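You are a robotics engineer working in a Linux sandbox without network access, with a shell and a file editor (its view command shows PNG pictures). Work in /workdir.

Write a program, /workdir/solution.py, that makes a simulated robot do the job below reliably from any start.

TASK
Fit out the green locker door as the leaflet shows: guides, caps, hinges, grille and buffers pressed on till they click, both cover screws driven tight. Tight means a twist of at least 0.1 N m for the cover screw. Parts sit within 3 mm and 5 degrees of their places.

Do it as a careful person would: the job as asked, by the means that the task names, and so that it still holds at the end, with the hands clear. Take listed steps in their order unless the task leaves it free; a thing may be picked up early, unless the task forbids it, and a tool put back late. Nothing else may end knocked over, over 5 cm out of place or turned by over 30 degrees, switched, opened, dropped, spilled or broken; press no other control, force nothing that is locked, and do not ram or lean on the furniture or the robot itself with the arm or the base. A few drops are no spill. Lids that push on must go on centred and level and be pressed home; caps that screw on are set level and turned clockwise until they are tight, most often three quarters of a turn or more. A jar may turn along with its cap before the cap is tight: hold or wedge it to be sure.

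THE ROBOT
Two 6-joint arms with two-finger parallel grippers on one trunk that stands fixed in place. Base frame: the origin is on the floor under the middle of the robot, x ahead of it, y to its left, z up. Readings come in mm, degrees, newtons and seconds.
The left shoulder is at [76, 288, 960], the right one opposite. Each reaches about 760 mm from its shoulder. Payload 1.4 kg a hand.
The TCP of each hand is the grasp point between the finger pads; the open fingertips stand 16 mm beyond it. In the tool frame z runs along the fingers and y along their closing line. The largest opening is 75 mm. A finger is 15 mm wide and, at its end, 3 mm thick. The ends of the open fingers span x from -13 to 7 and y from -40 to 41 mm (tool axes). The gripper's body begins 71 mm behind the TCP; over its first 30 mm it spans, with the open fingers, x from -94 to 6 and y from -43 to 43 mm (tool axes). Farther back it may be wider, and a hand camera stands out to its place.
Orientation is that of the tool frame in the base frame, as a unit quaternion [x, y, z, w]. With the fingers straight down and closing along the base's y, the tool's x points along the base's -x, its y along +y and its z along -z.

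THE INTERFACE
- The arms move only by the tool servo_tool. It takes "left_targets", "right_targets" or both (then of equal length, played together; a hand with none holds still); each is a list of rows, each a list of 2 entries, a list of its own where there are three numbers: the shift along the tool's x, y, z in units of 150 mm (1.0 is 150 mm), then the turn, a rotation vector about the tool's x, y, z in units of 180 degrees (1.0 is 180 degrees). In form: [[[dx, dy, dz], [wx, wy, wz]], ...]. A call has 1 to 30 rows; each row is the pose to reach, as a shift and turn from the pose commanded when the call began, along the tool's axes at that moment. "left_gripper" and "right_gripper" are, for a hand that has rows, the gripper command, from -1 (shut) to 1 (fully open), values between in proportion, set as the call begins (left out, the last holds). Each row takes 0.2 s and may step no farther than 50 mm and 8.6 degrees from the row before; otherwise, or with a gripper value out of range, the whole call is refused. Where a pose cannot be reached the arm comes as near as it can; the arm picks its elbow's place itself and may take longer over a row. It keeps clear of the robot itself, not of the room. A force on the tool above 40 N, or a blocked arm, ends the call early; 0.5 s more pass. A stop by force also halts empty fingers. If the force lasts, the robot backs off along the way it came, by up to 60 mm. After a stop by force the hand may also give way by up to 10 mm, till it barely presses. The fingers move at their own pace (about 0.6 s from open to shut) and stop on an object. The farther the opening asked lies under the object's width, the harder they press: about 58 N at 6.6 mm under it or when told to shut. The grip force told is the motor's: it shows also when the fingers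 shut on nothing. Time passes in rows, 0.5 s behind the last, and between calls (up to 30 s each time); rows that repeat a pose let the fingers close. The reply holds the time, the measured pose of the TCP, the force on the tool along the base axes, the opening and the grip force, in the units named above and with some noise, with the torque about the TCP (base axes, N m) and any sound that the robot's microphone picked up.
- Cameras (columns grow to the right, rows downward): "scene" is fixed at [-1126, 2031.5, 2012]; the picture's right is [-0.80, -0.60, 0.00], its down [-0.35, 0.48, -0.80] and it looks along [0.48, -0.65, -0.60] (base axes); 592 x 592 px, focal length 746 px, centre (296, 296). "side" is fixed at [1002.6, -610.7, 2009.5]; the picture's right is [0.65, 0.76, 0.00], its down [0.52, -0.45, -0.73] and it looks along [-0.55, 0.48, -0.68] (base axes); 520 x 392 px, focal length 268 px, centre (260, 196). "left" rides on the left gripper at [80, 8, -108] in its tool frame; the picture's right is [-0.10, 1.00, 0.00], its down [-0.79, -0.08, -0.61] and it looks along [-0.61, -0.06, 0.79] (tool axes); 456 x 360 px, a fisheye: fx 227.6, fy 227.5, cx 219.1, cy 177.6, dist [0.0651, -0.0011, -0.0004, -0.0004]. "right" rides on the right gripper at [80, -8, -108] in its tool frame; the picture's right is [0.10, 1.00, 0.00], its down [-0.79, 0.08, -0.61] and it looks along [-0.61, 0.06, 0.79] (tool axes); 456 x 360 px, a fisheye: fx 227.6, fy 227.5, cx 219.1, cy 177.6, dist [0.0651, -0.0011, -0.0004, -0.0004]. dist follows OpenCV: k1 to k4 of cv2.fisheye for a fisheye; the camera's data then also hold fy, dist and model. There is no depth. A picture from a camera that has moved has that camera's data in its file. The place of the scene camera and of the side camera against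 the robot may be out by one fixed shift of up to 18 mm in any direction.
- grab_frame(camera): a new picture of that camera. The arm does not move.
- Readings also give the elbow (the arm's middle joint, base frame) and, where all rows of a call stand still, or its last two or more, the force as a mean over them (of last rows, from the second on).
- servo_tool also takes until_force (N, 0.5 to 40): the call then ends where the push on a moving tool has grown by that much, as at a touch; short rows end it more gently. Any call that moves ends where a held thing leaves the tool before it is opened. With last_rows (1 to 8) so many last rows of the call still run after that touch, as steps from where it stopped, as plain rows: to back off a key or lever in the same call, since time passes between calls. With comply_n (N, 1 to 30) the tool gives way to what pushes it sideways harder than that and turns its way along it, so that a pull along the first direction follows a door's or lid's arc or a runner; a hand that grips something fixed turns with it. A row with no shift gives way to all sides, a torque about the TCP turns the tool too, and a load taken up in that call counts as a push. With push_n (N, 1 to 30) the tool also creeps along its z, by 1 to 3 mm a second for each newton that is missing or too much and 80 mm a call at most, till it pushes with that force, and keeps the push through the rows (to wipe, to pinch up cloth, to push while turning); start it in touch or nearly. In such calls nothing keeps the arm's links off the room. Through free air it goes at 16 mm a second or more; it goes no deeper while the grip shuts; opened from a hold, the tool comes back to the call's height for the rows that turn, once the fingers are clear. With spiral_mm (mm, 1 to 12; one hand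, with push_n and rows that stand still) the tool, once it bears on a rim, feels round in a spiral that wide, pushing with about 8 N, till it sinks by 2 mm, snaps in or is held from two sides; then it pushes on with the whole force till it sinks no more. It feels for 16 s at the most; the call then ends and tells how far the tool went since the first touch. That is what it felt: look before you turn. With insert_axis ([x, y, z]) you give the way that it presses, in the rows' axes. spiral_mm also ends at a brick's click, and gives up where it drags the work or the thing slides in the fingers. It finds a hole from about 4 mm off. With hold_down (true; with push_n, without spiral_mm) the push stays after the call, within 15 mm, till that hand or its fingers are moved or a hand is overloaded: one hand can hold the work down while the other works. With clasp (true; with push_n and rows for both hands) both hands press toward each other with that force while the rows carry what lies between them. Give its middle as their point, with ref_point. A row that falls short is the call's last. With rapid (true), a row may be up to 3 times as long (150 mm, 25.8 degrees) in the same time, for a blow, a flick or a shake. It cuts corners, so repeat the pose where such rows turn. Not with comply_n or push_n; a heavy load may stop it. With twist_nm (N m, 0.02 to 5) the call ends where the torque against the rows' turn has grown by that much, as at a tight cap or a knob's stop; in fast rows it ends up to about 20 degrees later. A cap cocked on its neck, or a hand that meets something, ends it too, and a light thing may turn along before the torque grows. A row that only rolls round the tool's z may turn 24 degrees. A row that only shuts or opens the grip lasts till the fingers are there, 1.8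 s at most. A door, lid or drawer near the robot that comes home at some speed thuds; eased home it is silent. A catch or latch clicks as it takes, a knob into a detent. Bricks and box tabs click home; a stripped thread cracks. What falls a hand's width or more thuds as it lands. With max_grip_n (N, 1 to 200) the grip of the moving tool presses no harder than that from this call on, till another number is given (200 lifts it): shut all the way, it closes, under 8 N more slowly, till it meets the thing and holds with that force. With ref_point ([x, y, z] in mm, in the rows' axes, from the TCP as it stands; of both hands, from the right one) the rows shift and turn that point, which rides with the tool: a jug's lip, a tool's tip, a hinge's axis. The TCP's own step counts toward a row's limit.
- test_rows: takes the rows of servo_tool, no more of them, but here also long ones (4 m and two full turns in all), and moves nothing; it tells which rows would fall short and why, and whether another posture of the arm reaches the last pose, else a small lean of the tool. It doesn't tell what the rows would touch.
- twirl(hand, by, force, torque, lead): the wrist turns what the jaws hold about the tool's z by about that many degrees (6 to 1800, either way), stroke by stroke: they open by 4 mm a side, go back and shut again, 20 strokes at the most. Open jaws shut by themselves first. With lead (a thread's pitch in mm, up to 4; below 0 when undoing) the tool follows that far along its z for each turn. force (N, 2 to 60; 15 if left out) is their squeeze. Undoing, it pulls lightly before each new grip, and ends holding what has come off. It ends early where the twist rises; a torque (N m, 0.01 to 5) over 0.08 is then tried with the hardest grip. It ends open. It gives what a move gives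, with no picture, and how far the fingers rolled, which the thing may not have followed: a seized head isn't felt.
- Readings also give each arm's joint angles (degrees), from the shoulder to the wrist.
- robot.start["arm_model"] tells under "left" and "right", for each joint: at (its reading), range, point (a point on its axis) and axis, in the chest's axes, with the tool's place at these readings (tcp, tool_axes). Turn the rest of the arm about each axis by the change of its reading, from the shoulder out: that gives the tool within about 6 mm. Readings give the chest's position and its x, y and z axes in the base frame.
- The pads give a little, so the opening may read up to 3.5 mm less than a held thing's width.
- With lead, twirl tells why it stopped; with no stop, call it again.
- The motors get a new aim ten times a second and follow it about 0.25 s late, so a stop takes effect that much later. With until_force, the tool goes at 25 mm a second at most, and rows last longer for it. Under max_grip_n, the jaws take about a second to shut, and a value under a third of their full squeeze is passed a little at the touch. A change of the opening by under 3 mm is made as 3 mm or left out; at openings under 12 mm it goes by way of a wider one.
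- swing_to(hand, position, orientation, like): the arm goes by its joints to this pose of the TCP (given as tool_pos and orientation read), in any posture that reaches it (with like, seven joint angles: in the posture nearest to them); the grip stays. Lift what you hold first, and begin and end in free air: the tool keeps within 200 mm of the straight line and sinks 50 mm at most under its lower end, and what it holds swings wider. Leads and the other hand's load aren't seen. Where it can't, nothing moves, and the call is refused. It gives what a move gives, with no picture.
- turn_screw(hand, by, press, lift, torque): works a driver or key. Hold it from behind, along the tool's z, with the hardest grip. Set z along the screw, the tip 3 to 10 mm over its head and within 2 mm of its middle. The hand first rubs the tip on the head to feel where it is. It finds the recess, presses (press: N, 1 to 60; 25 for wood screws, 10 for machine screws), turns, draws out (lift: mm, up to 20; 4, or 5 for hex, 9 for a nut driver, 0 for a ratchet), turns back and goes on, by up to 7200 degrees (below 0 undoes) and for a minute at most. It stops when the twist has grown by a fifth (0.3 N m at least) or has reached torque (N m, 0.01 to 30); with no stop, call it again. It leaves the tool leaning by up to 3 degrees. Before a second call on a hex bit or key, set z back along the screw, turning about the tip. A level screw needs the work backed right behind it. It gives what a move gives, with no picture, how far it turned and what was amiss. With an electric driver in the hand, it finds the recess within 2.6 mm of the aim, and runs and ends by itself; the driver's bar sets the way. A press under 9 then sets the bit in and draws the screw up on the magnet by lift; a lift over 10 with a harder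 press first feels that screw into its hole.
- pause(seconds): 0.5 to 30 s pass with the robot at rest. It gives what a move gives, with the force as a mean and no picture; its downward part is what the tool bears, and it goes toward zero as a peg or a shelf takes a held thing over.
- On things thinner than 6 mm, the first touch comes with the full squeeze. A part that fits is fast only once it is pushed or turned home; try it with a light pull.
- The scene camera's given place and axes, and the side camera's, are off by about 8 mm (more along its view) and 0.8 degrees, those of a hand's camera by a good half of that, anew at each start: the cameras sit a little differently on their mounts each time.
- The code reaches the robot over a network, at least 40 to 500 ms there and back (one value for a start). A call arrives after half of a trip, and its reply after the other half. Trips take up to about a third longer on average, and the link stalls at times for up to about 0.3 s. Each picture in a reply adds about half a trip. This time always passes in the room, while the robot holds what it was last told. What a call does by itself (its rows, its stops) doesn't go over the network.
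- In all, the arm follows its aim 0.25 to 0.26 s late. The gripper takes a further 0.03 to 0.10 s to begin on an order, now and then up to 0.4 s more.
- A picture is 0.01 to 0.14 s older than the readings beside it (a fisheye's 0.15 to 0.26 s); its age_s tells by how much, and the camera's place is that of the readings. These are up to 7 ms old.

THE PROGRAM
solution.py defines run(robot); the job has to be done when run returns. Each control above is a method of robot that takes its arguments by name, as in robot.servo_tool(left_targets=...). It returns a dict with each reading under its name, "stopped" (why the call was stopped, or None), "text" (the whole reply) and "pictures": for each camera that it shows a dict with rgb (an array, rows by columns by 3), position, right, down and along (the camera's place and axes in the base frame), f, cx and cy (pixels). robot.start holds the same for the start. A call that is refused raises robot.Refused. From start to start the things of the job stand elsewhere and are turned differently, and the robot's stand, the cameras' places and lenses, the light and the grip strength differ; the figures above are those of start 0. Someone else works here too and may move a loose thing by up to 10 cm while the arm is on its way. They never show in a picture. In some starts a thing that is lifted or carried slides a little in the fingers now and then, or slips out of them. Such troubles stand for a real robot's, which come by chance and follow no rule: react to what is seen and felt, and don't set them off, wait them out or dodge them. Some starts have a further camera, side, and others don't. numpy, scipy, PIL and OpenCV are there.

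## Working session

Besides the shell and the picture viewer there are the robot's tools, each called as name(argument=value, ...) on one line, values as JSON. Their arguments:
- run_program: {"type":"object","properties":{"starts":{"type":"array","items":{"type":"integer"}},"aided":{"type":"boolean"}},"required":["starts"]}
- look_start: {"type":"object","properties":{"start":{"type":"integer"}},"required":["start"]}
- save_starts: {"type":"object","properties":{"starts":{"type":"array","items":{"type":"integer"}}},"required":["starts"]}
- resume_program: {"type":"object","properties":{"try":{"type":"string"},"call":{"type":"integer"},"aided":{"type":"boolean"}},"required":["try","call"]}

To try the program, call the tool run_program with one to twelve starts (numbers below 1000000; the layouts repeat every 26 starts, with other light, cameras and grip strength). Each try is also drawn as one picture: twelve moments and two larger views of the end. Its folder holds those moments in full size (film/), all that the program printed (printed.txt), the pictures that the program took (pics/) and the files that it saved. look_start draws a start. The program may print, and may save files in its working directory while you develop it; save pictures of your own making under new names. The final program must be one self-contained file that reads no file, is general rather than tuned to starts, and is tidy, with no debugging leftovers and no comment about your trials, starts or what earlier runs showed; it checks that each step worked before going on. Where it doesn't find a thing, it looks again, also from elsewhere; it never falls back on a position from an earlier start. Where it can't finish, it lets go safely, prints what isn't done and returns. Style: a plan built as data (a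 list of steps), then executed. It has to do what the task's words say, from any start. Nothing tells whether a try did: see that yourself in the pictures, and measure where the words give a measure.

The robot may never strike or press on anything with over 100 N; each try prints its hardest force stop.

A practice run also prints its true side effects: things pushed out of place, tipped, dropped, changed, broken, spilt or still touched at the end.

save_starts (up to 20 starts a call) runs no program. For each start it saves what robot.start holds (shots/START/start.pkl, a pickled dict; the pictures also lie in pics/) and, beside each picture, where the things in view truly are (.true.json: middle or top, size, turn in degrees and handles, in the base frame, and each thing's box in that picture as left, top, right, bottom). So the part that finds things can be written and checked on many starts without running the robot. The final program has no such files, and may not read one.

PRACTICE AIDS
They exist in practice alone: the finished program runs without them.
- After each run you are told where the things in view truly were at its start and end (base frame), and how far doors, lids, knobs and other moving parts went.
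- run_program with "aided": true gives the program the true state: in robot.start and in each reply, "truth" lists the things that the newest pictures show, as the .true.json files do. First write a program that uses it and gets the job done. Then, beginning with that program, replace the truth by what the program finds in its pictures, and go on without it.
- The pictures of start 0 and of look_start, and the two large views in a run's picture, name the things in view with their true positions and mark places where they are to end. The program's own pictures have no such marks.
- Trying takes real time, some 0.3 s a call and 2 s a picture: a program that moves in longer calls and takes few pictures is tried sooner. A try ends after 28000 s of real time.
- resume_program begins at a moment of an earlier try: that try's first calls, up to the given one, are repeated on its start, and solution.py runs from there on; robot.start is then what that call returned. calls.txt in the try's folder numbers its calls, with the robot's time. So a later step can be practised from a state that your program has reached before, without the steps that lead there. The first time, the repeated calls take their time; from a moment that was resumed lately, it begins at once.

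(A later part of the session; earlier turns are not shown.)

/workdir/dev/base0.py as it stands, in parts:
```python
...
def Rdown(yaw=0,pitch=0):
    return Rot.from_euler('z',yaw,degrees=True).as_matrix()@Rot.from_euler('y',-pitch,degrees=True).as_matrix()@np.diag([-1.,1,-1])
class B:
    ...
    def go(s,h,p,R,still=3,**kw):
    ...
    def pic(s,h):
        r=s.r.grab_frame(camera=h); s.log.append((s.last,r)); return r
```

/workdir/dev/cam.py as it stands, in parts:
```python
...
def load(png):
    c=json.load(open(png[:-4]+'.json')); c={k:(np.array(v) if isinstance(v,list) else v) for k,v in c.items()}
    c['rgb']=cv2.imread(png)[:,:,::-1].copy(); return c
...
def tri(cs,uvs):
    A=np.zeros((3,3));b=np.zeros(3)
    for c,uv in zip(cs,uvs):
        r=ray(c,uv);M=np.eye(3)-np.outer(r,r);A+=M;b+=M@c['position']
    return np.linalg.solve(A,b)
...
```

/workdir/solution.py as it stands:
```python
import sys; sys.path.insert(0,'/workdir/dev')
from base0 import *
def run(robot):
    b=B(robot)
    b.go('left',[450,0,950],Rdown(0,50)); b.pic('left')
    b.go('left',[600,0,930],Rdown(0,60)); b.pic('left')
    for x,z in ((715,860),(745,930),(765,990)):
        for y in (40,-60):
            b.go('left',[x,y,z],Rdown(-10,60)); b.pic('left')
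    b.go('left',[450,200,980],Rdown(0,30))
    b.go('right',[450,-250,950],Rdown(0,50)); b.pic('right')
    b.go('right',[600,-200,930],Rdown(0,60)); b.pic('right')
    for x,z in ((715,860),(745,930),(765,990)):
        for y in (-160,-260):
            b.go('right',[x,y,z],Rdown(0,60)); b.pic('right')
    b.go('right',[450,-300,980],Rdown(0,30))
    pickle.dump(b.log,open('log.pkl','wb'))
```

View /workdir/v/a.png

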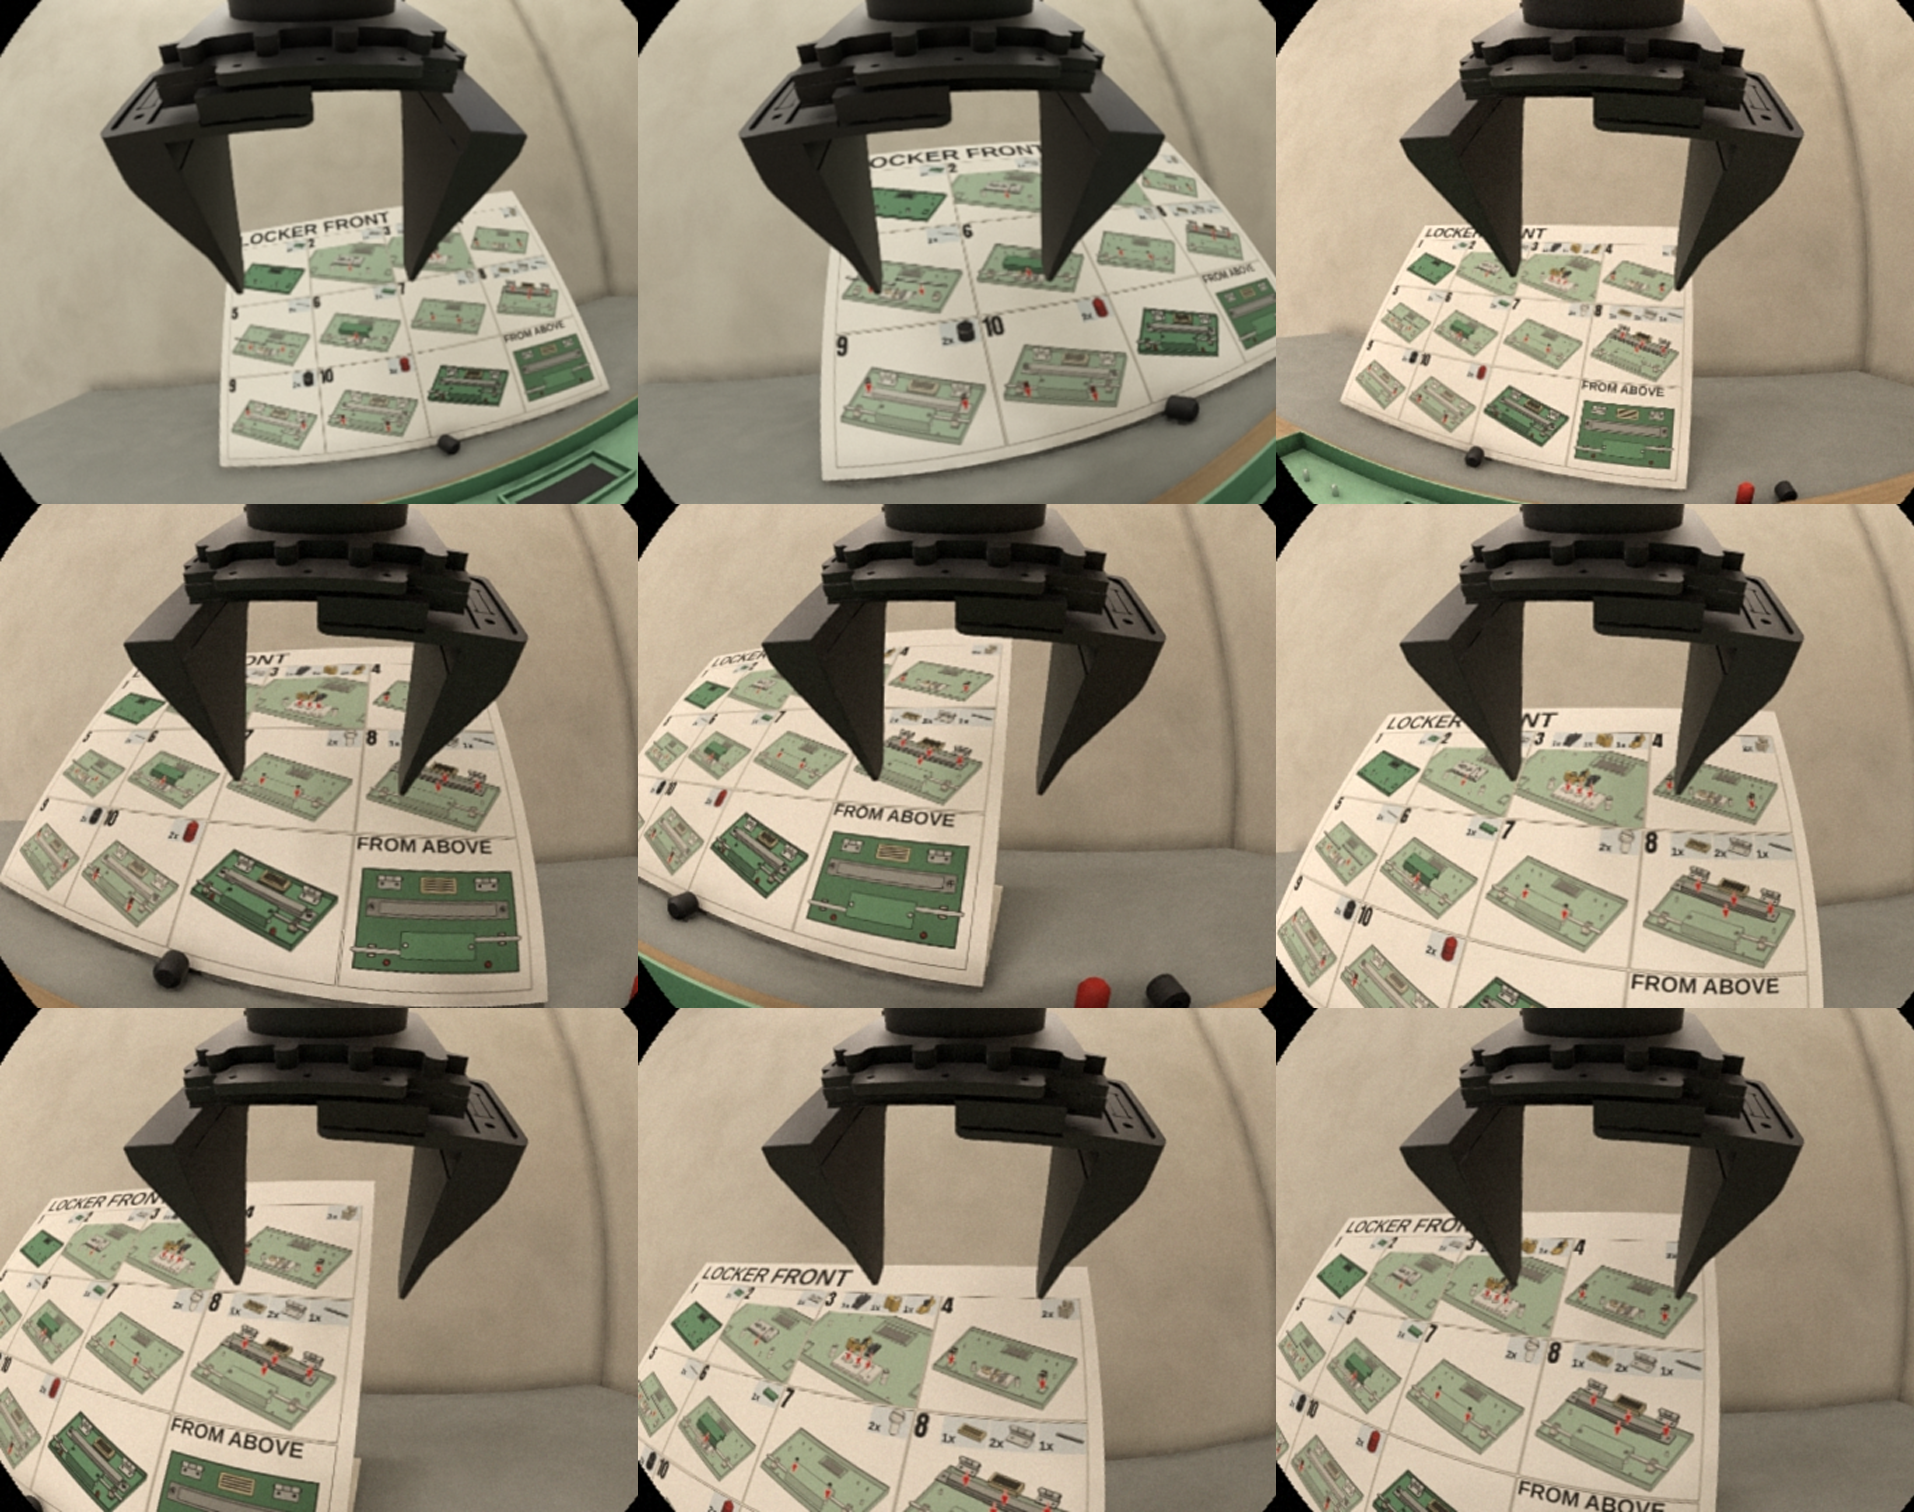

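```bash
cd /workdir; python3 - <<'E'
import json,glob,collections
import numpy as np
allp=collections.defaultdict(list)
for s in range(26):
    th={}
    for f in glob.glob(f'shots/{s}/pics/*.true.json'):
        for t in json.load(open(f))['things']:
            th[(t['name'],tuple(t['centre']))]=t
    st=[t for t in th.values() if t['name']=='door stiffener'][0]
    rods=[(t['centre'],t['yaw']) for t in th.values() if t['name']=='flat latch rod']
    print(s,st['centre'],st['yaw'],rods)
    for t in th.values(): allp[t['name']].append((s,[int(v) for v in t['centre']],int(t['yaw']),t['tilt']))
for k,v in allp.items():
    if k in('door stiffener','flat latch rod'): continue
    print('==',k); print('; '.join(f"{s}:{c[0]},{c[1]},{c[2]} y{y}"+(f" t{t}" if t else '') for s,c,y,t in v))
E
```

```text
0 [373.0, -120.0, 760.0] -90.0 [([540.0, 225.0, 766.0], 0.0), ([540.0, 275.0, 766.0], 0.0)]
1 [373.0, 30.0, 760.0] -90.0 [([540.0, 375.0, 766.0], 0.0), ([540.0, 425.0, 766.0], 0.0)]
2 [373.0, -120.0, 760.0] -90.0 [([540.0, 225.0, 766.0], 0.0), ([540.0, 275.0, 766.0], 0.0)]
3 [373.0, -20.0, 760.0] -90.0 [([540.0, 325.0, 766.0], 0.0), ([540.0, 375.0, 766.0], 0.0)]
4 [373.0, -120.0, 760.0] -90.0 [([540.0, 225.0, 766.0], 0.0), ([540.0, 275.0, 766.0], 0.0)]
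5 [323.0, -20.0, 760.0] -90.0 [([490.0, 325.0, 766.0], 0.0), ([490.0, 375.0, 766.0], 0.0)]
6 [373.0, -120.0, 760.0] -90.0 [([540.0, 225.0, 766.0], 0.0), ([540.0, 275.0, 766.0], 0.0)]
7 [373.0, 30.0, 760.0] -90.0 [([540.0, 375.0, 766.0], 0.0), ([540.0, 425.0, 766.0], 0.0)]
8 [373.0, -70.0, 760.0] -90.0 [([540.0, 275.0, 766.0], 0.0), ([540.0, 325.0, 766.0], 0.0)]
9 [323.0, -20.0, 760.0] -90.0 [([490.0, 325.0, 766.0], 0.0), ([490.0, 375.0, 766.0], 0.0)]
10 [373.0, -170.0, 760.0] -90.0 [([540.0, 175.0, 766.0], 0.0), ([540.0, 225.0, 766.0], 0.0)]
11 [373.0, -70.0, 760.0] -90.0 [([540.0, 275.0, 766.0], 0.0), ([540.0, 325.0, 766.0], 0.0)]
12 [323.0, -20.0, 760.0] -90.0 [([490.0, 325.0, 766.0], 0.0), ([490.0, 375.0, 766.0], 0.0)]
13 [353.0, -118.0, 760.0] 81.0 [([540.0, 275.0, 766.0], 0.0), ([540.0, 325.0, 766.0], 0.0)]
14 [373.0, -120.0, 760.0] -90.0 [([540.0, 225.0, 766.0], 0.0), ([540.0, 275.0, 766.0], 0.0)]
15 [323.0, -70.0, 760.0] -90.0 [([490.0, 275.0, 766.0], 0.0), ([490.0, 325.0, 766.0], 0.0)]
16 [323.0, -20.0, 760.0] -90.0 [([490.0, 325.0, 766.0], 0.0), ([490.0, 375.0, 766.0], 0.0)]
17 [323.0, -70.0, 760.0] -90.0 [([490.0, 275.0, 766.0], 0.0), ([490.0, 325.0, 766.0], 0.0)]
18 [373.0, -70.0, 760.0] -90.0 [([540.0, 275.0, 766.0], 0.0), ([540.0, 325.0, 766.0], 0.0)]
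19 [423.0, -70.0, 760.0] -90.0 [([590.0, 275.0, 766.0], 0.0), ([590.0, 325.0, 766.0], 0.0)]
20 [373.0, 30.0, 760.0] -90.0 [([540.0, 375.0, 766.0], 0.0), ([540.0, 425.0, 766.0], 0.0)]
21 [384.0, -198.0, 760.0] -92.0 [([540.0, 175.0, 766.0], 0.0), ([540.0, 225.0, 766.0], 0.0)]
22 [373.0, -120.0, 760.0] -90.0 [([540.0, 225.0, 766.0], 0.0), ([540.0, 275.0, 766.0], 0.0)]
23 [423.0, -70.0, 760.0] -90.0 [([590.0, 275.0, 766.0], 0.0), ([590.0, 325.0, 766.0], 0.0)]
24 [373.0, -20.0, 760.0] -90.0 [([540.0, 325.0, 766.0], 0.0), ([540.0, 375.0, 766.0], 0.0)]
25 [323.0, -20.0, 760.0] -90.0 [([490.0, 325.0, 766.0], 0.0), ([490.0, 375.0, 766.0], 0.0)]
== lock case
0:354,146,757 y-13; 1:357,257,757 y-150; 2:380,116,757 y85; 3:353,212,757 y-96; 4:367,172,757 y-54; 5:345,225,757 y-90; 6:363,166,757 y-43; 7:374,257,757 y-24; 8:428,306,757 y-40; 9:345,225,757 y-90; 10:364,127,757 y116; 11:395,175,757 y-90; 12:380,399,757 y20; 13:363,193,757 y52; 14:636,211,757 y57; 15:345,175,757 y-90; 16:329,312,757 y44; 17:345,175,757 y-90; 18:388,216,757 y-122; 19:450,149,757 y177; 20:395,275,757 y-90; 21:375,41,757 y-91; 22:477,315,755 y-174 t20; 23:410,195,757 y-40; 24:383,253,757 y-3; 25:314,268,757 y-178
== latch follower
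0:545,84,766 y-88; 1:583,472,755 y-149 t6; 2:348,221,766 y169; 3:444,250,766 y-145; 4:322,84,755 y-127 t6; 5:352,377,766 y104; 6:470,105,766 y-90; 7:535,247,766 y-43; 8:410,137,766 y101; 9:420,205,766 y-90; 10:326,-55,755 y-157 t7; 11:394,297,766 y-44; 12:420,205,766 y-90; 13:366,283,766 y19; 14:479,307,766 y-102; 15:414,184,766 y1; 16:476,251,766 y114; 17:276,22,754 y179; 18:388,124,766 y99; 19:369,230,754 y154; 20:366,372,766 y57; 21:534,120,766 y-76; 22:361,139,766 y11; 23:525,208,766 y-10; 24:547,422,754 y84; 25:355,374,766 y3
== profile barrel
0:482,75,765 y-8; 1:455,332,765 y-161; 2:404,272,765 y-133; 3:387,304,765 y-77; 4:468,145,765 y95; 5:289,185,765 y-60; 6:527,82,765 y-163; 7:396,372,765 y-167; 8:339,112,765 y87; 9:490,205,765 y-90; 10:467,279,753 y-108; 11:322,122,753 y-20; 12:340,193,765 y94; 13:534,242,765 y98; 14:336,159,765 y-80; 15:466,215,765 y-134; 16:275,131,753 y-85; 17:453,165,765 y173; 18:321,-9,753 y-17; 19:597,184,765 y-74; 20:318,296,747 y72 t90; 21:533,276,753 y-125; 22:476,173,765 y2; 23:568,202,765 y-22; 24:660,303,765 y114; 25:490,205,765 y-90
== dead bolt
0:560,127,764 y-110; 1:574,245,764 y-168; 2:650,114,764 y82; 3:575,212,764 y146; 4:576,138,764 y-5; 5:616,176,764 y-96; 6:589,77,764 y67; 7:667,340,764 y-79; 8:580,181,764 y-163; 9:652,257,747 y-4 t94; 10:663,91,764 y-138; 11:667,206,764 y-91; 12:527,187,764 y168; 13:578,235,764 y-178; 14:642,104,764 y171; 15:549,207,764 y53; 16:643,272,747 y-173 t90; 17:530,166,764 y-27; 18:651,135,764 y104; 19:652,215,764 y102; 20:601,296,764 y84; 21:683,77,761 y111 t36; 22:655,139,764 y-78; 23:606,143,764 y51; 24:562,255,764 y-141; 25:607,291,764 y8
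== green lock cover
0:349,-482,762 y-90 t13; 1:440,-305,768 y0; 2:431,-386,768 y-101; 3:351,-385,762 y89 t13; 4:440,-455,768 y0; 5:390,-355,768 y0; 6:440,-455,768 y0; 7:440,-305,768 y0; 8:440,-405,768 y0; 9:390,-355,768 y0; 10:440,-505,768 y0; 11:471,-367,768 y-89; 12:390,-355,768 y0; 13:440,-405,768 y0; 14:391,-525,768 y-93; 15:309,-421,768 y65; 16:390,-355,768 y0; 17:323,-453,768 y95; 18:379,-469,768 y94; 19:439,-473,768 y94; 20:440,-305,768 y0; 21:440,-505,768 y0; 22:440,-455,768 y0; 23:490,-405,768 y0; 24:382,-357,768 y-98; 25:390,-355,768 y0
== rod guide
0:493,329,748 y72 t90; 0:435,121,760 y31 t90; 1:465,482,748 y4 t90; 1:518,271,760 y116 t90; 2:623,327,754 y53 t90; 2:399,218,760 y-114 t90; 3:522,419,754 y121 t90; 3:394,364,760 y-147 t90; 4:588,324,753 y84 t124; 4:540,165,765 y-90; 5:478,182,760 y-31 t90; 5:434,434,753 y57; 6:312,73,748 y82 t90; 6:571,320,754 y54 t90; 7:325,340,754 y158 t90; 7:510,302,760 y41 t90; 8:665,253,760 y119 t90; 8:624,383,753 y97; 9:578,420,754 y113 t90; 9:469,287,760 y-122 t90; 10:438,94,760 y94 t90; 10:493,134,760 y-139 t90; 11:338,181,760 y-150 t90; 11:506,164,760 y104 t90; 12:372,243,760 y-106 t90; 12:463,243,760 y-158 t90; 13:451,200,760 y10 t90; 13:503,190,760 y0 t90; 14:395,232,760 y-156 t90; 14:533,328,753 y62 t58; 15:367,288,760 y-59 t90; 15:293,181,760 y173 t90; 16:365,191,760 y-19 t90; 16:557,419,754 y59 t90; 17:483,239,760 y33 t90; 17:365,274,760 y-75 t90; 18:337,112,760 y158 t90; 18:516,174,760 y1 t90; 19:367,78,748 y136 t90; 19:442,301,760 y130 t90; 20:490,329,760 y-60 t90; 20:529,230,760 y-70 t90; 21:437,53,760 y-89 t90; 21:406,153,760 y69 t90; 22:349,207,760 y-150 t90; 22:505,84,760 y137 t90; 23:462,292,760 y-54 t90; 23:547,128,760 y-156 t90; 24:482,410,760 y126 t90; 24:540,189,760 y-126 t90; 25:365,190,760 y33 t90; 25:421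,428,753 y114 t90
== push cap
0:730,-86,748 y99 t89; 1:580,-192,761 y-90; 2:617,-412,761 y14; 2:671,-362,761 y-127; 3:673,-122,761 y91; 3:730,-307,748 y-91 t88; 4:665,-334,761 y134; 4:600,-340,761 y97; 5:551,-331,761 y-64; 5:551,-296,761 y107; 6:671,-157,761 y-160; 6:584,-321,761 y-93; 7:646,-249,761 y168; 7:577,-171,761 y-46; 8:580,-292,761 y-90; 8:665,-341,761 y40; 9:547,-301,761 y-173; 10:581,-375,761 y-13; 10:617,-449,761 y108; 11:674,-371,761 y-71; 11:624,-347,761 y-167; 12:624,28,761 y30; 12:563,-255,761 y-168; 13:610,-379,761 y98; 13:565,-384,761 y91; 14:668,-331,761 y175; 14:553,-413,761 y-88; 15:530,-292,761 y-90; 15:619,-286,761 y-94; 16:530,-292,761 y-90; 17:646,-235,748 y87 t88; 17:521,-380,761 y48; 18:588,-357,761 y121; 18:627,-347,761 y-101; 19:605,-281,761 y80; 19:643,-308,761 y-146; 20:669,-172,761 y174; 20:730,-270,748 y-80 t90; 21:580,-392,761 y-90; 21:635,-474,761 y3; 22:602,-373,761 y-155; 22:668,-420,761 y39; 23:743,-245,748 y-110 t88; 24:558,-238,761 y25; 24:636,-269,761 y-14; 25:509,-233,761 y-137; 25:582,-275,761 y39
== door buffer
0:691,-327,751 y-7; 0:609,-318,759 y138 t90; 1:674,-260,759 y84 t90; 1:618,-223,759 y-121 t90; 2:667,-292,759 y172 t90; 2:666,-319,759 y97 t90; 3:656,-243,759 y110 t90; 3:587,-212,759 y96 t90; 4:675,-379,759 y-24 t90; 4:604,-427,759 y164 t90; 5:617,-224,759 y-57 t90; 5:591,-259,759 y-62 t90; 6:619,-324,759 y73 t90; 6:666,-350,759 y154 t90; 7:657,-180,759 y-165 t90; 7:671,-74,759 y-76 t90; 8:667,-297,759 y165 t90; 8:622,-292,759 y-125 t90; 9:600,-245,759 y110 t90; 9:621,-177,759 y29 t90; 10:666,-387,759 y-156 t90; 10:667,-461,759 y140 t90; 11:667,-287,759 y16 t90; 11:671,-339,759 y41 t90; 12:662,-199,747 y123 t90; 12:605,-262,759 y85 t90; 13:662,-295,759 y83 t90; 13:635,-342,763 y-90; 14:627,-356,759 y92 t90; 14:665,-412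,759 y21 t90; 15:590,-303,759 y78 t90; 16:584,-298,759 y86 t90; 16:635,-290,751 y1 t140; 17:561,-265,759 y-27 t90; 17:592,-358,759 y-112 t90; 20:555,-223,759 y-46 t90; 21:598,-486,759 y57 t90; 22:561,-341,759 y137 t90; 22:713,-335,747 y138 t90; 23:751,-377,747 y49 t90; 23:621,-313,759 y99 t90; 24:664,-326,759 y140 t90; 24:688,-288,751 y-31 t180; 25:525,-266,759 y62 t90; 25:620,22,759 y93 t90
== clip-on hinge
0:334,-360,765 y-80; 0:487,-459,765 y134; 1:322,-182,753 y-87; 1:483,-183,765 y-19; 2:327,-365,763 y15 t22; 3:628,-350,765 y108; 4:453,-365,765 y-90; 5:403,-265,765 y-90; 6:453,-365,765 y-90; 7:453,-215,765 y-90; 7:351,-222,765 y0; 8:453,-315,765 y-90; 9:443,-230,765 y-15; 9:529,-358,765 y62; 10:470,-394,765 y158; 11:317,-369,753 y-93; 12:398,-243,765 y-107; 13:383,-474,765 y-32; 13:515,-315,765 y-90; 14:459,-398,765 y-174; 15:646,-430,753 y106; 15:465,-315,765 y-90; 16:289,-222,765 y-94; 16:321,-429,765 y33; 17:490,-300,765 y-142; 18:437,-280,765 y-163; 18:515,-315,765 y-90; 19:392,-303,765 y7; 19:532,-386,765 y33; 20:377,-166,765 y25; 20:515,-215,765 y-90; 21:461,-420,765 y73; 21:515,-415,765 y-90; 22:453,-365,765 y-90; 23:503,-315,765 y-90; 23:567,-346,765 y0; 24:453,-265,765 y-90; 25:397,-299,765 y178
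== cover screw
0:390,-314,756 y-70 t78; 1:367,-151,756 y109 t78; 2:387,-519,756 y-125 t78; 3:433,-214,756 y-90 t78; 4:321,-382,744 y156 t78; 5:365,-288,756 y96 t78; 6:359,-342,756 y-99 t78; 8:314,-404,744 y155 t78; 9:315,-285,756 y149 t77; 10:415,-455,756 y152 t78; 11:412,-486,756 y76 t77; 12:268,-21,744 y-56 t78; 14:354,-391,756 y-71 t78; 15:490,-391,756 y-12 t78; 16:362,-263,756 y-156 t78; 17:336,-268,756 y156 t78; 18:477,-427,756 y-172 t78; 18:433,-411,756 y-135 t78; 19:445,-258,756 y58 t78; 19:379,-273,744 y-177 t78; 20:389,-225,756 y-52 t78; 21:323,-371,749 y-55 t180; 22:400,-363,756 y-165 t78; 23:358,-366,744 y111 t78; 24:356,-199,756 y54 t78; 25:519,-370,756 y6 t78
```

```bash
cd /workdir; python3 - <<'E'
import sys; sys.path.insert(0,'dev')
from cam import *
L=lambda n:load(f'runs/005_start0/pics/{n}.png')
def uv(x,y): return [455-((x%638+.5)/1.4-.5),359-((y%504+.5)/1.4-.5)]
a,b,c,d,e,f=L('004_left'),L('024_right'),L('028_right'),L('031_right'),L('007_left'),L('035_right')
print('BL',tri([a,b,e],[uv(220,466),uv(1339,404),uv(821,480)]))
print('BR',tri([a,b,c],[uv(609,390),uv(1687,489),uv(982,986)]))
print('TR',tri([a,c,d,f],[uv(512,191),uv(1010,630),uv(1776,712),uv(1087,1267)]))
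print('TL',tri([b,d,f],[uv(1423,226),uv(1378,713),uv(700,1263)]))
E
```

```text
BL [759.92492542 123.48705301 748.68701344]
BR [ 701.11801175 -273.38610591  772.63218266]
TR [ 864.11364346 -290.13742702 1011.11887476]
TL [878.91773879  93.82093943 982.68482038]
```

```bash
cd /workdir
python3 - <<'E'
import pickle,numpy as np
from scipy.spatial.transform import Rotation as Rot
np.set_printoptions(precision=2,suppress=True,linewidth=150)
def zero(m,q):
    P=np.array(m['point']);A=np.array(m['axis']);t=np.array(m['tcp']);T=np.array(m['tool_axes']).T
    for i in range(7):
        if i==2: continue
        R=Rot.from_rotvec(A[i]/np.linalg.norm(A[i])*np.radians(q[i]-m['at'][i])).as_matrix()
        P[i+1:]=(P[i+1:]-P[i])@R.T+P[i];A[i+1:]=A[i+1:]@R.T;t=R@(t-P[i])+P[i];T=R@T
    return P,A,t,T
for s in (0,1,7):
  d=pickle.load(open(f'shots/{s}/start.pkl','rb'))
  for h in('left','right'):
    P,A,t,T=zero(d['arm_model'][h],[0,0,0,90,90,90,0])
    print(s,h,d['chest position']);print(np.hstack([P,A]));print(t,T.ravel())
for s in range(26):
  d=pickle.load(open(f'shots/{s}/start.pkl','rb'))
  print(s,d['chest position'],d['left_tool_pos'],d['right_tool_pos'],[(round(d['pictures'][h]['f'],1),d['pictures'][h]['cx'],d['pictures'][h]['cy'],d['pictures'][h]['rgb'].shape[:2]) for h in('left','right')],d['pictures']['left']['dist'][0],list(d['pictures']))
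E
```

```text
0 left [0.0, -0.1, 960.0]
[[ 60.   300.   -40.9    0.     0.    -1.  ]
 [ 80.03 300.01   0.     0.     1.     0.  ]
 [ 80.03 300.01   0.     0.     0.     0.  ]
 [ 79.98 300.02 263.96   0.     1.     0.  ]
 [324.95 299.98 323.98   0.     1.     0.  ]
 [364.49 299.91 250.06   1.    -0.     0.  ]
 [325.04 299.95 214.67  -0.     0.     1.  ]]
[281.01 300.01  83.75] [-1.  0.  0.  0.  1. -0. -0.  0. -1.]
0 right [0.0, -0.1, 960.0]
[[  60.   -300.    -40.9     0.      0.      1.  ]
 [  79.94 -299.98    0.     -0.      1.      0.  ]
 [  79.94 -299.98    0.      0.      0.      0.  ]
 [  80.01 -299.99  264.     -0.      1.     -0.  ]
 [ 325.   -300.01  323.97   -0.      1.      0.  ]
 [ 364.44 -299.98  250.03   -1.     -0.      0.  ]
 [ 325.01 -300.04  214.67   -0.     -0.     -1.  ]]
[ 280.99 -300.     83.71] [-1. -0. -0. -0.  1. -0. -0. -0. -1.]
1 left [0.0, -0.1, 960.0]
[[ 60.   300.   -40.9    0.     0.    -1.  ]
 [ 80.01 299.93   0.     0.     1.     0.  ]
 [ 80.01 299.93   0.     0.     0.     0.  ]
 [ 80.01 299.96 263.97   0.     1.    -0.  ]
 [325.09 299.94 323.94   0.     1.    -0.  ]
 [364.57 299.97 249.93   1.    -0.    -0.  ]
 [325.07 299.98 214.63   0.    -0.     1.  ]]
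[281.02 299.96  83.71] [-1.  0. -0.  0.  1.  0.  0.  0. -1.]
1 right [0.0, -0.1, 960.0]
[[  60.   -300.    -40.9     0.      0.      1.  ]
 [  79.99 -299.97   -0.     -0.      1.      0.  ]
 [  79.99 -299.97   -0.      0.      0.      0.  ]
 [  80.01 -299.92  263.99   -0.      1.      0.  ]
 [ 325.   -299.92  324.01   -0.      1.      0.  ]
 [ 364.52 -300.02  250.06   -1.     -0.     -0.  ]
 [ 325.02 -299.95  214.71    0.      0.     -1.  ]]
[ 280.97 -299.97   83.71] [-1. -0.  0.  0.  1.  0. -0.  0. -1.]
7 left [0.1, 0.1, 960.0]
[[ 60.   300.   -40.9    0.     0.    -1.  ]
 [ 79.97 300.01   0.     0.     1.     0.  ]
 [ 79.97 300.01   0.     0.     0.     0.  ]
 [ 80.   299.94 263.95   0.     1.     0.  ]
 [325.03 299.94 324.     0.     1.     0.  ]
 [364.47 299.99 250.07   1.    -0.     0.  ]
 [325.07 299.99 214.7   -0.     0.     1.  ]]
[280.99 300.01  83.75] [-1.  0.  0. -0.  1. -0. -0.  0. -1.]
7 right [0.1, 0.1, 960.0]
[[  60.   -300.    -40.9     0.      0.      1.  ]
 [  80.   -299.99    0.     -0.      1.      0.  ]
 [  80.   -299.99    0.      0.      0.      0.  ]
 [  80.02 -300.    264.04   -0.      1.     -0.  ]
 [ 324.99 -299.96  324.02   -0.      1.     -0.  ]
 [ 364.54 -300.01  250.     -1.     -0.      0.  ]
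 [ 324.97 -299.96  214.72    0.      0.     -1.  ]]
[ 281.04 -300.04   83.7 ] [-1.  0.  0.  0.  1.  0. -0.  0. -1.]
0 [0.0, -0.1, 960.0] [323.4, 83.1, 967.0] [249.1, -474.1, 967.3] [(227.6, 219.1, 177.6, (360, 456)), (227.6, 219.1, 177.6, (360, 456))] 0.0651 ['scene', 'right', 'left', 'side']
1 [0.0, -0.1, 960.0] [327.3, 223.7, 966.3] [295.9, -397.8, 965.2] [(227.6, 219.1, 177.6, (360, 456)), (227.6, 219.1, 177.6, (360, 456))] 0.0651 ['scene', 'right', 'left', 'side']
2 [-0.0, 0.1, 960.1] [277.7, 437.6, 1010.8] [241.3, -485.6, 967.1] [(227.6, 219.1, 177.6, (360, 456)), (227.6, 219.1, 177.6, (360, 456))] 0.0651 ['scene', 'right', 'left', 'side']
3 [0.2, -0.1, 959.9] [314.8, 241.9, 987.0] [286.6, -424.5, 964.8] [(227.6, 219.1, 177.6, (360, 456)), (227.6, 219.1, 177.6, (360, 456))] 0.0651 ['scene', 'right', 'left', 'side']
4 [0.0, -0.0, 960.0] [269.3, 449.8, 966.2] [248.9, -471.4, 965.7] [(227.6, 219.1, 177.6, (360, 456)), (227.6, 219.1, 177.6, (360, 456))] 0.0651 ['scene', 'right', 'left', 'side']
5 [0.1, -0.0, 960.1] [341.1, 202.6, 966.5] [267.6, -446.4, 990.6] [(227.6, 219.1, 177.6, (360, 456)), (227.6, 219.1, 177.6, (360, 456))] 0.0651 ['scene', 'right', 'left', 'side']
6 [0.0, -0.0, 959.9] [277.9, 430.4, 963.4] [324.1, -225.5, 966.7] [(227.6, 219.1, 177.6, (360, 456)), (227.6, 219.1, 177.6, (360, 456))] 0.0651 ['scene', 'right', 'left', 'side']
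7 [0.1, 0.1, 960.0] [232.6, 494.1, 965.1] [284.0, -426.1, 1016.8] [(227.6, 219.1, 177.6, (360, 456)), (227.6, 219.1, 177.6, (360, 456))] 0.0651 ['scene', 'right', 'left', 'side']
8 [-0.0, 0.1, 960.0] [348.2, 186.3, 966.6] [261.0, -458.5, 966.3] [(227.6, 219.1, 177.6, (360, 456)), (227.6, 219.1, 177.6, (360, 456))] 0.0651 ['scene', 'right', 'left', 'side']
9 [-0.0, -0.1, 960.0] [351.7, 179.1, 966.6] [277.4, -437.9, 997.6] [(227.6, 219.1, 177.6, (360, 456)), (227.6, 219.1, 177.6, (360, 456))] 0.0651 ['scene', 'right', 'left', 'side']
10 [0.0, -0.0, 959.9] [290.7, 409.1, 961.8] [217.5, -505.8, 966.8] [(227.6, 219.1, 177.6, (360, 456)), (227.6, 219.1, 177.6, (360, 456))] 0.0651 ['scene', 'right', 'left', 'side']
11 [-0.1, -0.1, 959.9] [273.5, 438.8, 964.9] [243.3, -480.4, 966.0] [(227.6, 219.1, 177.6, (360, 456)), (227.6, 219.1, 177.6, (360, 456))] 0.0651 ['scene', 'right', 'left', 'side']
12 [0.1, -0.0, 960.1] [311.5, 245.6, 966.2] [294.3, -401.6, 964.9] [(227.6, 219.1, 177.6, (360, 456)), (227.6, 219.1, 177.6, (360, 456))] 0.0651 ['scene', 'right', 'left', 'side']
13 [-0.0, -0.1, 959.9] [260.5, 456.7, 1009.8] [257.9, -466.7, 966.7] [(227.6, 219.1, 177.6, (360, 456)), (227.6, 219.1, 177.6, (360, 456))] 0.0651 ['scene', 'right', 'left', 'side']
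14 [-0.0, -0.1, 960.1] [273.2, 437.9, 998.7] [243.2, -480.9, 1014.1] [(227.6, 219.1, 177.6, (360, 456)), (227.6, 219.1, 177.6, (360, 456))] 0.0651 ['scene', 'right', 'left', 'side']
15 [-0.0, 0.0, 959.8] [313.0, 117.7, 966.8] [257.6, -464.0, 995.1] [(227.6, 219.1, 177.6, (360, 456)), (227.6, 219.1, 177.6, (360, 456))] 0.0651 ['scene', 'right', 'left', 'side']
16 [0.1, 0.0, 959.9] [309.4, 125.2, 966.7] [267.6, -451.4, 1003.9] [(227.6, 219.1, 177.6, (360, 456)), (227.6, 219.1, 177.6, (360, 456))] 0.0651 ['scene', 'right', 'left', 'side']
17 [0.0, 0.1, 960.0] [348.2, 187.6, 966.3] [266.2, -455.8, 965.1] [(227.6, 219.1, 177.6, (360, 456)), (227.6, 219.1, 177.6, (360, 456))] 0.0651 ['scene', 'right', 'left', 'side']
18 [0.0, 0.0, 959.9] [316.1, 112.8, 966.5] [248.9, -476.8, 1013.2] [(227.6, 219.1, 177.6, (360, 456)), (227.6, 219.1, 177.6, (360, 456))] 0.0651 ['scene', 'right', 'left', 'side']
19 [-0.1, -0.1, 960.2] [272.0, 448.4, 965.6] [248.3, -477.2, 966.7] [(227.6, 219.1, 177.6, (360, 456)), (227.6, 219.1, 177.6, (360, 456))] 0.0651 ['scene', 'right', 'left', 'side']
20 [-0.1, 0.0, 960.0] [226.3, 499.5, 965.5] [287.3, -421.1, 966.4] [(227.6, 219.1, 177.6, (360, 456)), (227.6, 219.1, 177.6, (360, 456))] 0.0651 ['scene', 'right', 'left', 'side']
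21 [-0.1, 0.1, 960.1] [292.7, 406.9, 964.5] [214.6, -504.6, 1029.0] [(227.6, 219.1, 177.6, (360, 456)), (227.6, 219.1, 177.6, (360, 456))] 0.0651 ['scene', 'right', 'left', 'side']
22 [-0.1, -0.0, 960.0] [265.4, 453.3, 965.3] [252.7, -467.2, 965.1] [(227.6, 219.1, 177.6, (360, 456)), (227.6, 219.1, 177.6, (360, 456))] 0.0651 ['scene', 'right', 'left', 'side']
23 [-0.0, -0.0, 960.1] [259.7, 459.0, 1019.3] [258.8, -459.8, 1008.7] [(227.6, 219.1, 177.6, (360, 456)), (227.6, 219.1, 177.6, (360, 456))] 0.0651 ['scene', 'right', 'left', 'side']
24 [-0.1, -0.1, 959.8] [315.8, 239.7, 998.6] [285.3, -424.2, 987.6] [(227.6, 219.1, 177.6, (360, 456)), (227.6, 219.1, 177.6, (360, 456))] 0.0651 ['scene', 'right', 'left', 'side']
25 [-0.2, 0.1, 960.0] [349.6, 188.4, 966.6] [319.1, -102.9, 966.7] [(227.6, 219.1, 177.6, (360, 456)), (227.6, 219.1, 177.6, (360, 456))] 0.0651 ['scene', 'right', 'left', 'side']
```

```bash
cd /workdir; cat > dev/kin.py <<'E'
import numpy as np
from scipy.spatial.transform import Rotation as Rot
SIDE={'left':1,'right':-1}
JP=np.array([[60,0,0],[80,0,0],[80,0,264],[325,0,324],[325,0,250],[325,0,250.]])
JA=np.array([[0,0,1],[0,1,0],[0,1,0],[0,1,0],[1,0,0],[0,0,1.]])
LO=np.array([-148,-88,-88,-178,-88,-118.]);HI=np.array([148,118,85,-2,88,118.])
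def rot(v):
    return Rot.from_rotvec(v,degrees=True).as_matrix()
def angles(h,q):
    s=SIDE[h]; return np.array([-s*q[0],q[1],q[3]-90,q[4]-90,s*(q[5]-90),s*q[6]])
def fk(h,a,full=False):
    R=np.eye(3);t=np.array([0,300.*SIDE[h],960]);P=[];A=[]
    for i in range(6):
        P.append(R@JP[i]+t);A.append(R@JA[i])
        r=rot(JA[i]*a[i]);t=t+R@(JP[i]-r@JP[i]);R=R@r
    T=np.eye(4);T[:3,:3]=R@np.diag([-1.,1,-1]);T[:3,3]=R@[281,0,83.7]+t
    return (T,np.array(P),np.array(A)) if full else T
def ik(h,T):
    R=T[:3,:3];W=T[:3,3]+R@[-44,0,-166.3]-[60,300*SIDE[h],960]
    a1=np.arctan2(W[1],W[0]);M=rot([0,0,-np.degrees(a1)])@R@np.diag([-1.,1,-1])
    a5=np.arcsin(-M[1,2]);b=np.arctan2(M[0,2],M[2,2]);a6=np.arctan2(M[1,0],M[1,1])
    r=np.hypot(W[0],W[1])-20+74*np.sin(b);z=W[2]+74*np.cos(b)
    L1,L2=264,np.hypot(245,60);D=np.hypot(r,z)
    if D>L1+L2: return None
    e=np.arccos((D*D-L1*L1-L2*L2)/(2*L1*L2))
    a2=np.arctan2(r,z)-np.arctan2(L2*np.sin(e),L1+L2*np.cos(e));a3=e-np.arctan2(245,60)
    return np.degrees([a1,a2,a3,b-a2-a3,a5,a6])
def T_(p,R):
    T=np.eye(4);T[:3,:3]=R;T[:3,3]=p;return T
def Rd(yaw=0,pitch=0): return rot([0,0,yaw])@rot([0,-pitch,0])@np.diag([-1.,1,-1])
E
python3 - <<'E'
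import sys; sys.path.insert(0,'dev')
from kin import *
import pickle
np.set_printoptions(precision=2,suppress=True,linewidth=150)
L=pickle.load(open('runs/005_start0/log.pkl','rb'))
for r,p in L[::2]:
    h=list(p['pictures'])[0]
    a=angles(h,r[h+'_joint angles']);T=fk(h,a)
    Tm=T_(r[h+'_tool_pos'],Rot.from_quat(r[h+'_orientation']).as_matrix())
    c=p['pictures'][h]
    print(h,T[:3,3]-Tm[:3,3],ik(h,Tm)-a,Tm[:3,:3].T@(c['position']-Tm[:3,3]),(Tm[:3,:3].T@c['along']),c['age_s'])
print(p.keys(),p['text'])
for pitch in (-45,-30,-15,0,15,30,40,50,60,75,90):
    xs=[x for x in range(100,900,5) if (a:=ik('left',T_([x,300,765],Rd(0,pitch)))) is not None and (a>LO).all() and (a<HI).all() and a[2]>-66]
    xs2=[x for x in range(100,900,5) if (a:=ik('left',T_([x,300,765],Rd(90,pitch)))) is not None and (a>LO).all() and (a<HI).all() and a[2]>-66]
    print(pitch,(xs[0]-60,xs[-1]-60) if xs else None,(xs2[0]-60,xs2[-1]-60) if xs2 else None)
E
```

```text
left [ 0.23  0.2  -0.25] [-0.04 -0.07  0.08 -0.07  0.04  0.08] [  79.92    8.5  -108.05] [-0.61 -0.06  0.79] 0.18
left [ 0.08 -0.74  0.9 ] [ 0.05 -0.11  0.41 -0.28  0.01  0.02] [  79.77    8.09 -108.42] [-0.61 -0.06  0.79] 0.196
left [ 0.16  0.31 -0.34] [-0.02 -0.62  1.21 -0.62 -0.02  0.05] [  80.68    8.44 -107.88] [-0.61 -0.06  0.79] 0.209Traceback (most recent call last):
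  File "<stdin>", line 11, in <module>
TypeError: unsupported operand type(s) for -: 'NoneType' and 'float'
```

```bash
cd /workdir; python3 - <<'E'
import sys; sys.path.insert(0,'dev')
from kin import *
import pickle
np.set_printoptions(precision=2,suppress=True,linewidth=150)
L=pickle.load(open('runs/005_start0/log.pkl','rb'))
for r,p in L[::2]:
    h=list(p['pictures'])[0]
    a=angles(h,r[h+'_joint angles']);T=fk(h,a)
    Tm=T_(r[h+'_tool_pos'],Rot.from_quat(r[h+'_orientation']).as_matrix())
    c=p['pictures'][h]
    print(h,T[:3,3]-Tm[:3,3],Tm[:3,:3].T@(c['position']-Tm[:3,3]),(Tm[:3,:3].T@c['along'])*100,(Tm[:3,:3].T@c['right'])*100,c['age_s'])
print(p.keys(),p['text'])
for pitch in (-45,-30,-15,0,15,30,40,50,60,75,90):
    xs=[x for x in range(100,900,5) if (a:=ik('left',T_([x,300,765],Rd(0,pitch)))) is not None and (a>LO).all() and (a<HI).all() and a[2]>-66]
    xs2=[x for x in range(100,900,5) if (a:=ik('left',T_([x,300,765],Rd(90,pitch)))) is not None and (a>LO).all() and (a<HI).all() and a[2]>-66]
    print(pitch,(xs[0]-60,xs[-1]-60) if xs else None,(xs2[0]-60,xs2[-1]-60) if xs2 else None)
E
```

```text
left [ 0.23  0.2  -0.25] [  79.92    8.5  -108.05] [-60.92  -6.09  79.07] [-9.99 99.5  -0.03] 0.18
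left [ 0.08 -0.74  0.9 ] [  79.77    8.09 -108.42] [-60.87  -5.94  79.12] [-9.86 99.51 -0.12] 0.196
left [ 0.16  0.31 -0.34] [  80.68    8.44 -107.88] [-60.87  -6.05  79.1 ] [-9.99 99.49 -0.08] 0.209
left [0.17 0.05 1.04] [  80.28    8.66 -108.42] [-60.71  -5.98  79.24] [-9.81 99.52  0.  ] 0.202
right [ 0.01 -0.15  0.09] [  79.93   -8.35 -107.43] [-60.94   5.83  79.07] [ 9.67 99.53  0.11] 0.18
right [-0.57  0.37 -0.55] [  79.66   -8.43 -107.79] [-61.05   6.01  78.97] [ 9.72 99.53 -0.06] 0.169
right [-0.02 -0.48 -0.28] [  79.41   -8.55 -107.88] [-60.98   5.94  79.04] [ 9.71 99.52  0.01] 0.184
right [ 0.01 -0.51 -0.47] [  83.88   -9.   -108.7 ] [-59.17   5.82  80.41] [ 9.96 99.51  0.13] 0.177
dict_keys(['stopped', 'text', 'taken', 'truth', 'pictures']) taken
-45 (40, 280) (40, 490)
-30 (40, 355) (40, 510)
-15 (40, 425) (40, 520)
0 (50, 485) (85, 530)
15 (110, 550) (90, 530)
30 (180, 615) (100, 525)
40 (225, 650) (180, 515)
50 (265, 685) (290, 505)
60 (310, 715) (460, 480)
75 (455, 745) None
90 (580, 750) None/workdir/dev/kin.py:25: RuntimeWarning: invalid value encountered in arccos
  e=np.arccos((D*D-L1*L1-L2*L2)/(2*L1*L2))
```

```bash
cd /workdir; cat > solution.py <<'E'
import sys; sys.path.insert(0,'/workdir/dev')
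from base0 import *
import kin
def reach(h,p,R):
    a=kin.ik(h,kin.T_(p,R)); return a is not None and np.isfinite(a).all() and (a>kin.LO+2).all() and (a<kin.HI-2).all() and a[2]>-58
def run(robot):
    b=B(robot)
    st=[t for t in robot.start['truth'] if t['name']=='door stiffener'][0]['centre']
    x0,y0=st[0],st[1]
    def view(h,p,yaw,pitch):
        R=Rdown(yaw,pitch)
        if not reach(h,p,R): print('skip',p,yaw,pitch); return
        b.go(h,p,R); b.pic(h)
    h='left'
    view(h,[x0+100,y0+250,850],0,0)
    view(h,[x0+50,y0+245,800],0,0)
    view(h,[x0+70,y0+245,800],0,25)
    view(h,[x0+130,y0+230,810],0,0)
    view(h,[x0+130,y0+230,810],0,30)
    view(h,[x0+200,y0+230,810],0,25)
    view(h,[x0+130,y0+200,810],-70,25)
    view(h,[x0+170,y0+260,810],70,20)
    view(h,[x0+110,y0+370,810],0,15)
    view(h,[x0+260,y0+370,810],0,25)
    view(h,[x0+300,y0+280,810],0,30)
    view(h,[x0+260,y0+120,815],-20,30)
    view(h,[x0+130,y0+100,815],0,10)
    view(h,[x0+30,y0+100,815],0,10)
    view(h,[x0+130,y0+0,860],-30,10)
    view(h,[x0+280,y0+20,900],-20,40)
    for y in (150,50,-30):
        view(h,[x0+385,y0+y,900],-15,65)
        view(h,[x0+400,y0+y,960],-15,75)
    view(h,[400,350,950],0,0)
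    h='right'
    view(h,[x0+100,y0-280,860],0,0)
    view(h,[x0+40,y0-250,810],0,15)
    view(h,[x0+140,y0-220,810],0,10)
    view(h,[x0+130,y0-220,810],0,35)
    view(h,[x0+130,y0-230,810],70,25)
    view(h,[x0+130,y0-335,820],0,10)
    view(h,[x0+150,y0-410,820],0,10)
    view(h,[x0+260,y0-410,820],0,25)
    view(h,[x0+260,y0-280,810],0,25)
    view(h,[x0+310,y0-220,800],0,35)
    view(h,[x0+290,y0-100,810],10,35)
    view(h,[x0+140,y0-90,815],0,10)
    view(h,[x0+30,y0-110,815],0,10)
    view(h,[x0+280,y0-20,900],20,40)
    for y in (-130,-50,30):
        view(h,[x0+385,y0+y,900],15,65)
        view(h,[x0+400,y0+y,960],15,75)
    pickle.dump(b.log,open('log.pkl','wb'))
E
sed -i 's/        print(h,p,.->/        if 0: print(h,p,\x27->/' dev/base0.py; grep -n "if 0" dev/base0.py
```

```text
19:        if 0: print(h,p,'->',np.round(pm-p,1),np.round(Rot.from_matrix(Rm@R.T).as_rotvec(degrees=True),1),s.last['stopped'],s.last[h+'_contact_force'],s.last[h+'_joint angles'])
```

run_program(starts=[9], aided=true)

```text
start 9: the program ran to its end; ended at 108 s after 82 calls; force stops 0; side effects: none; picture: runs/006_start9/film.png
truly, at the start (base frame, mm): lock case middle [345.0, 225.0, 757.0], turned -90.0 degrees; latch follower middle [420.0, 205.0, 766.0], turned -90.0 degrees; profile barrel middle [490.0, 205.0, 765.0], turned -90.0 degrees; dead bolt middle [652.0, 257.0, 747.0], turned -4.0 degrees; flat latch rod middle [490.0, 325.0, 766.0], turned 0.0 degrees; flat latch rod middle [490.0, 375.0, 766.0], turned 0.0 degrees; green lock cover middle [390.0, -355.0, 768.0], turned 0.0 degrees; door stiffener middle [323.0, -20.0, 760.0], turned -90.0 degrees; rod guide middle [578.0, 420.0, 754.0], turned 113.0 degrees; door buffer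 middle [600.0, -245.0, 759.0], turned 110.0 degrees; clip-on hinge middle [443.0, -230.0, 765.0], turned -15.0 degrees; cover screw middle [315.0, -285.0, 756.0], turned 149.0 degrees; rod guide middle [469.0, 287.0, 760.0], turned -122.0 degrees; push cap middle [547.0, -301.0, 761.0], turned -173.0 degrees; door buffer middle [621.0, -177.0, 759.0], turned 29.0 degrees; clip-on hinge middle [529.0, -358.0, 765.0], turned 62.0 degrees
truly, at the end (base frame, mm): lock case middle [345.0, 225.0, 757.0], turned -90.0 degrees; latch follower middle [420.0, 205.0, 766.0], turned -90.0 degrees; profile barrel middle [490.0, 205.0, 765.0], turned -90.0 degrees; dead bolt middle [652.0, 257.0, 747.0], turned -4.0 degrees; flat latch rod middle [490.0, 325.0, 766.0], turned 0.0 degrees; flat latch rod middle [490.0, 375.0, 766.0], turned 0.0 degrees; green lock cover middle [390.0, -355.0, 768.0], turned 0.0 degrees; door stiffener middle [323.0, -20.0, 760.0], turned -90.0 degrees; rod guide middle [578.0, 420.0, 754.0], turned 113.0 degrees; push cap middle [693.0, -69.0, 748.0], turned -135.0 degrees; door buffer middle [600.0, -245.0, 759.0], turned 110.0 degrees; clip-on hinge middle [443.0, -230.0, 765.0], turned -15.0 degrees; rod guide middle [469.0, 287.0, 760.0], turned -122.0 degrees; push cap middle [547.0, -301.0, 761.0], turned -173.0 degrees; door buffer middle [621.0, -177.0, 759.0], turned 29.0 degrees; clip-on hinge middle [529.0, -358.0, 765.0], turned 62.0 degrees
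    ['head pan, tilt: [-4.1, 51.7]']
    ['head pan, tilt: [-4.1, 51.7]']
    ['head pan, tilt: [-4.1, 51.7]']
    ['head pan, tilt: [-4.1, 51.7]']
    ['head pan, tilt: [-4.1, 51.7]']
    ['head pan, tilt: [-4.1, 51.7]']
    ['head pan, tilt: [-4.1, 51.7]']
    ['head pan, tilt: [-4.1, 51.7]']
    ['head pan, tilt: [-4.1, 51.7]']
    ['head pan, tilt: [-4.1, 51.7]']
    ['head pan, tilt: [-4.1, 51.7]']
    ['head pan, tilt: [-4.1, 51.7]']
    ['head pan, tilt: [-4.1, 51.7]']
    ['head pan, tilt: [-4.1, 51.7]']
    ['head pan, tilt: [-4.1, 51.7]']
    ['head pan, tilt: [-4.1, 51.7]']
    ['head pan, tilt: [-4.1, 51.7]']
    ['head pan, tilt: [-4.1, 51.7]']
    ['head pan, tilt: [-4.1, 51.7]']
    ['head pan, tilt: [-4.1, 51.7]']
skip [708.0, -50.0, 900] -15 65
skip [723.0, -50.0, 960] -15 75
    ['head pan, tilt: [-4.1, 51.7]']
    ['head pan, tilt: [-4.1, 51.7]']
    ['head pan, tilt: [-4.1, 51.7]']
    ['head pan, tilt: [-4.1, 51.7]']
    ['head pan, tilt: [-4.1, 51.7]']
    ['head pan, tilt: [-4.1, 51.7]']
    ['head pan, tilt: [-4.1, 51.7]']
    ['head pan, tilt: [-4.1, 51.7]']
    ['head pan, tilt: [-4.1, 51.7]']
    ['head pan, tilt: [-4.1, 51.7]']
    ['head pan, tilt: [-4.1, 51.7]']
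    ['head pan, tilt: [-4.1, 51.7]']
    ['head pan, tilt: [-4.1, 51.7]']
    ['head pan, tilt: [-4.1, 51.7]']
    ['head pan, tilt: [-4.1, 51.7]']
    ['head pan, tilt: [-4.1, 51.7]']
    ['head pan, tilt: [-4.1, 51.7]']
    ['head pan, tilt: [-4.1, 51.7]']
    ['head pan, tilt: [-4.1, 51.7]']
    ['head pan, tilt: [-4.1, 51.7]']
    ['head pan, tilt: [-4.1, 51.7]']
```

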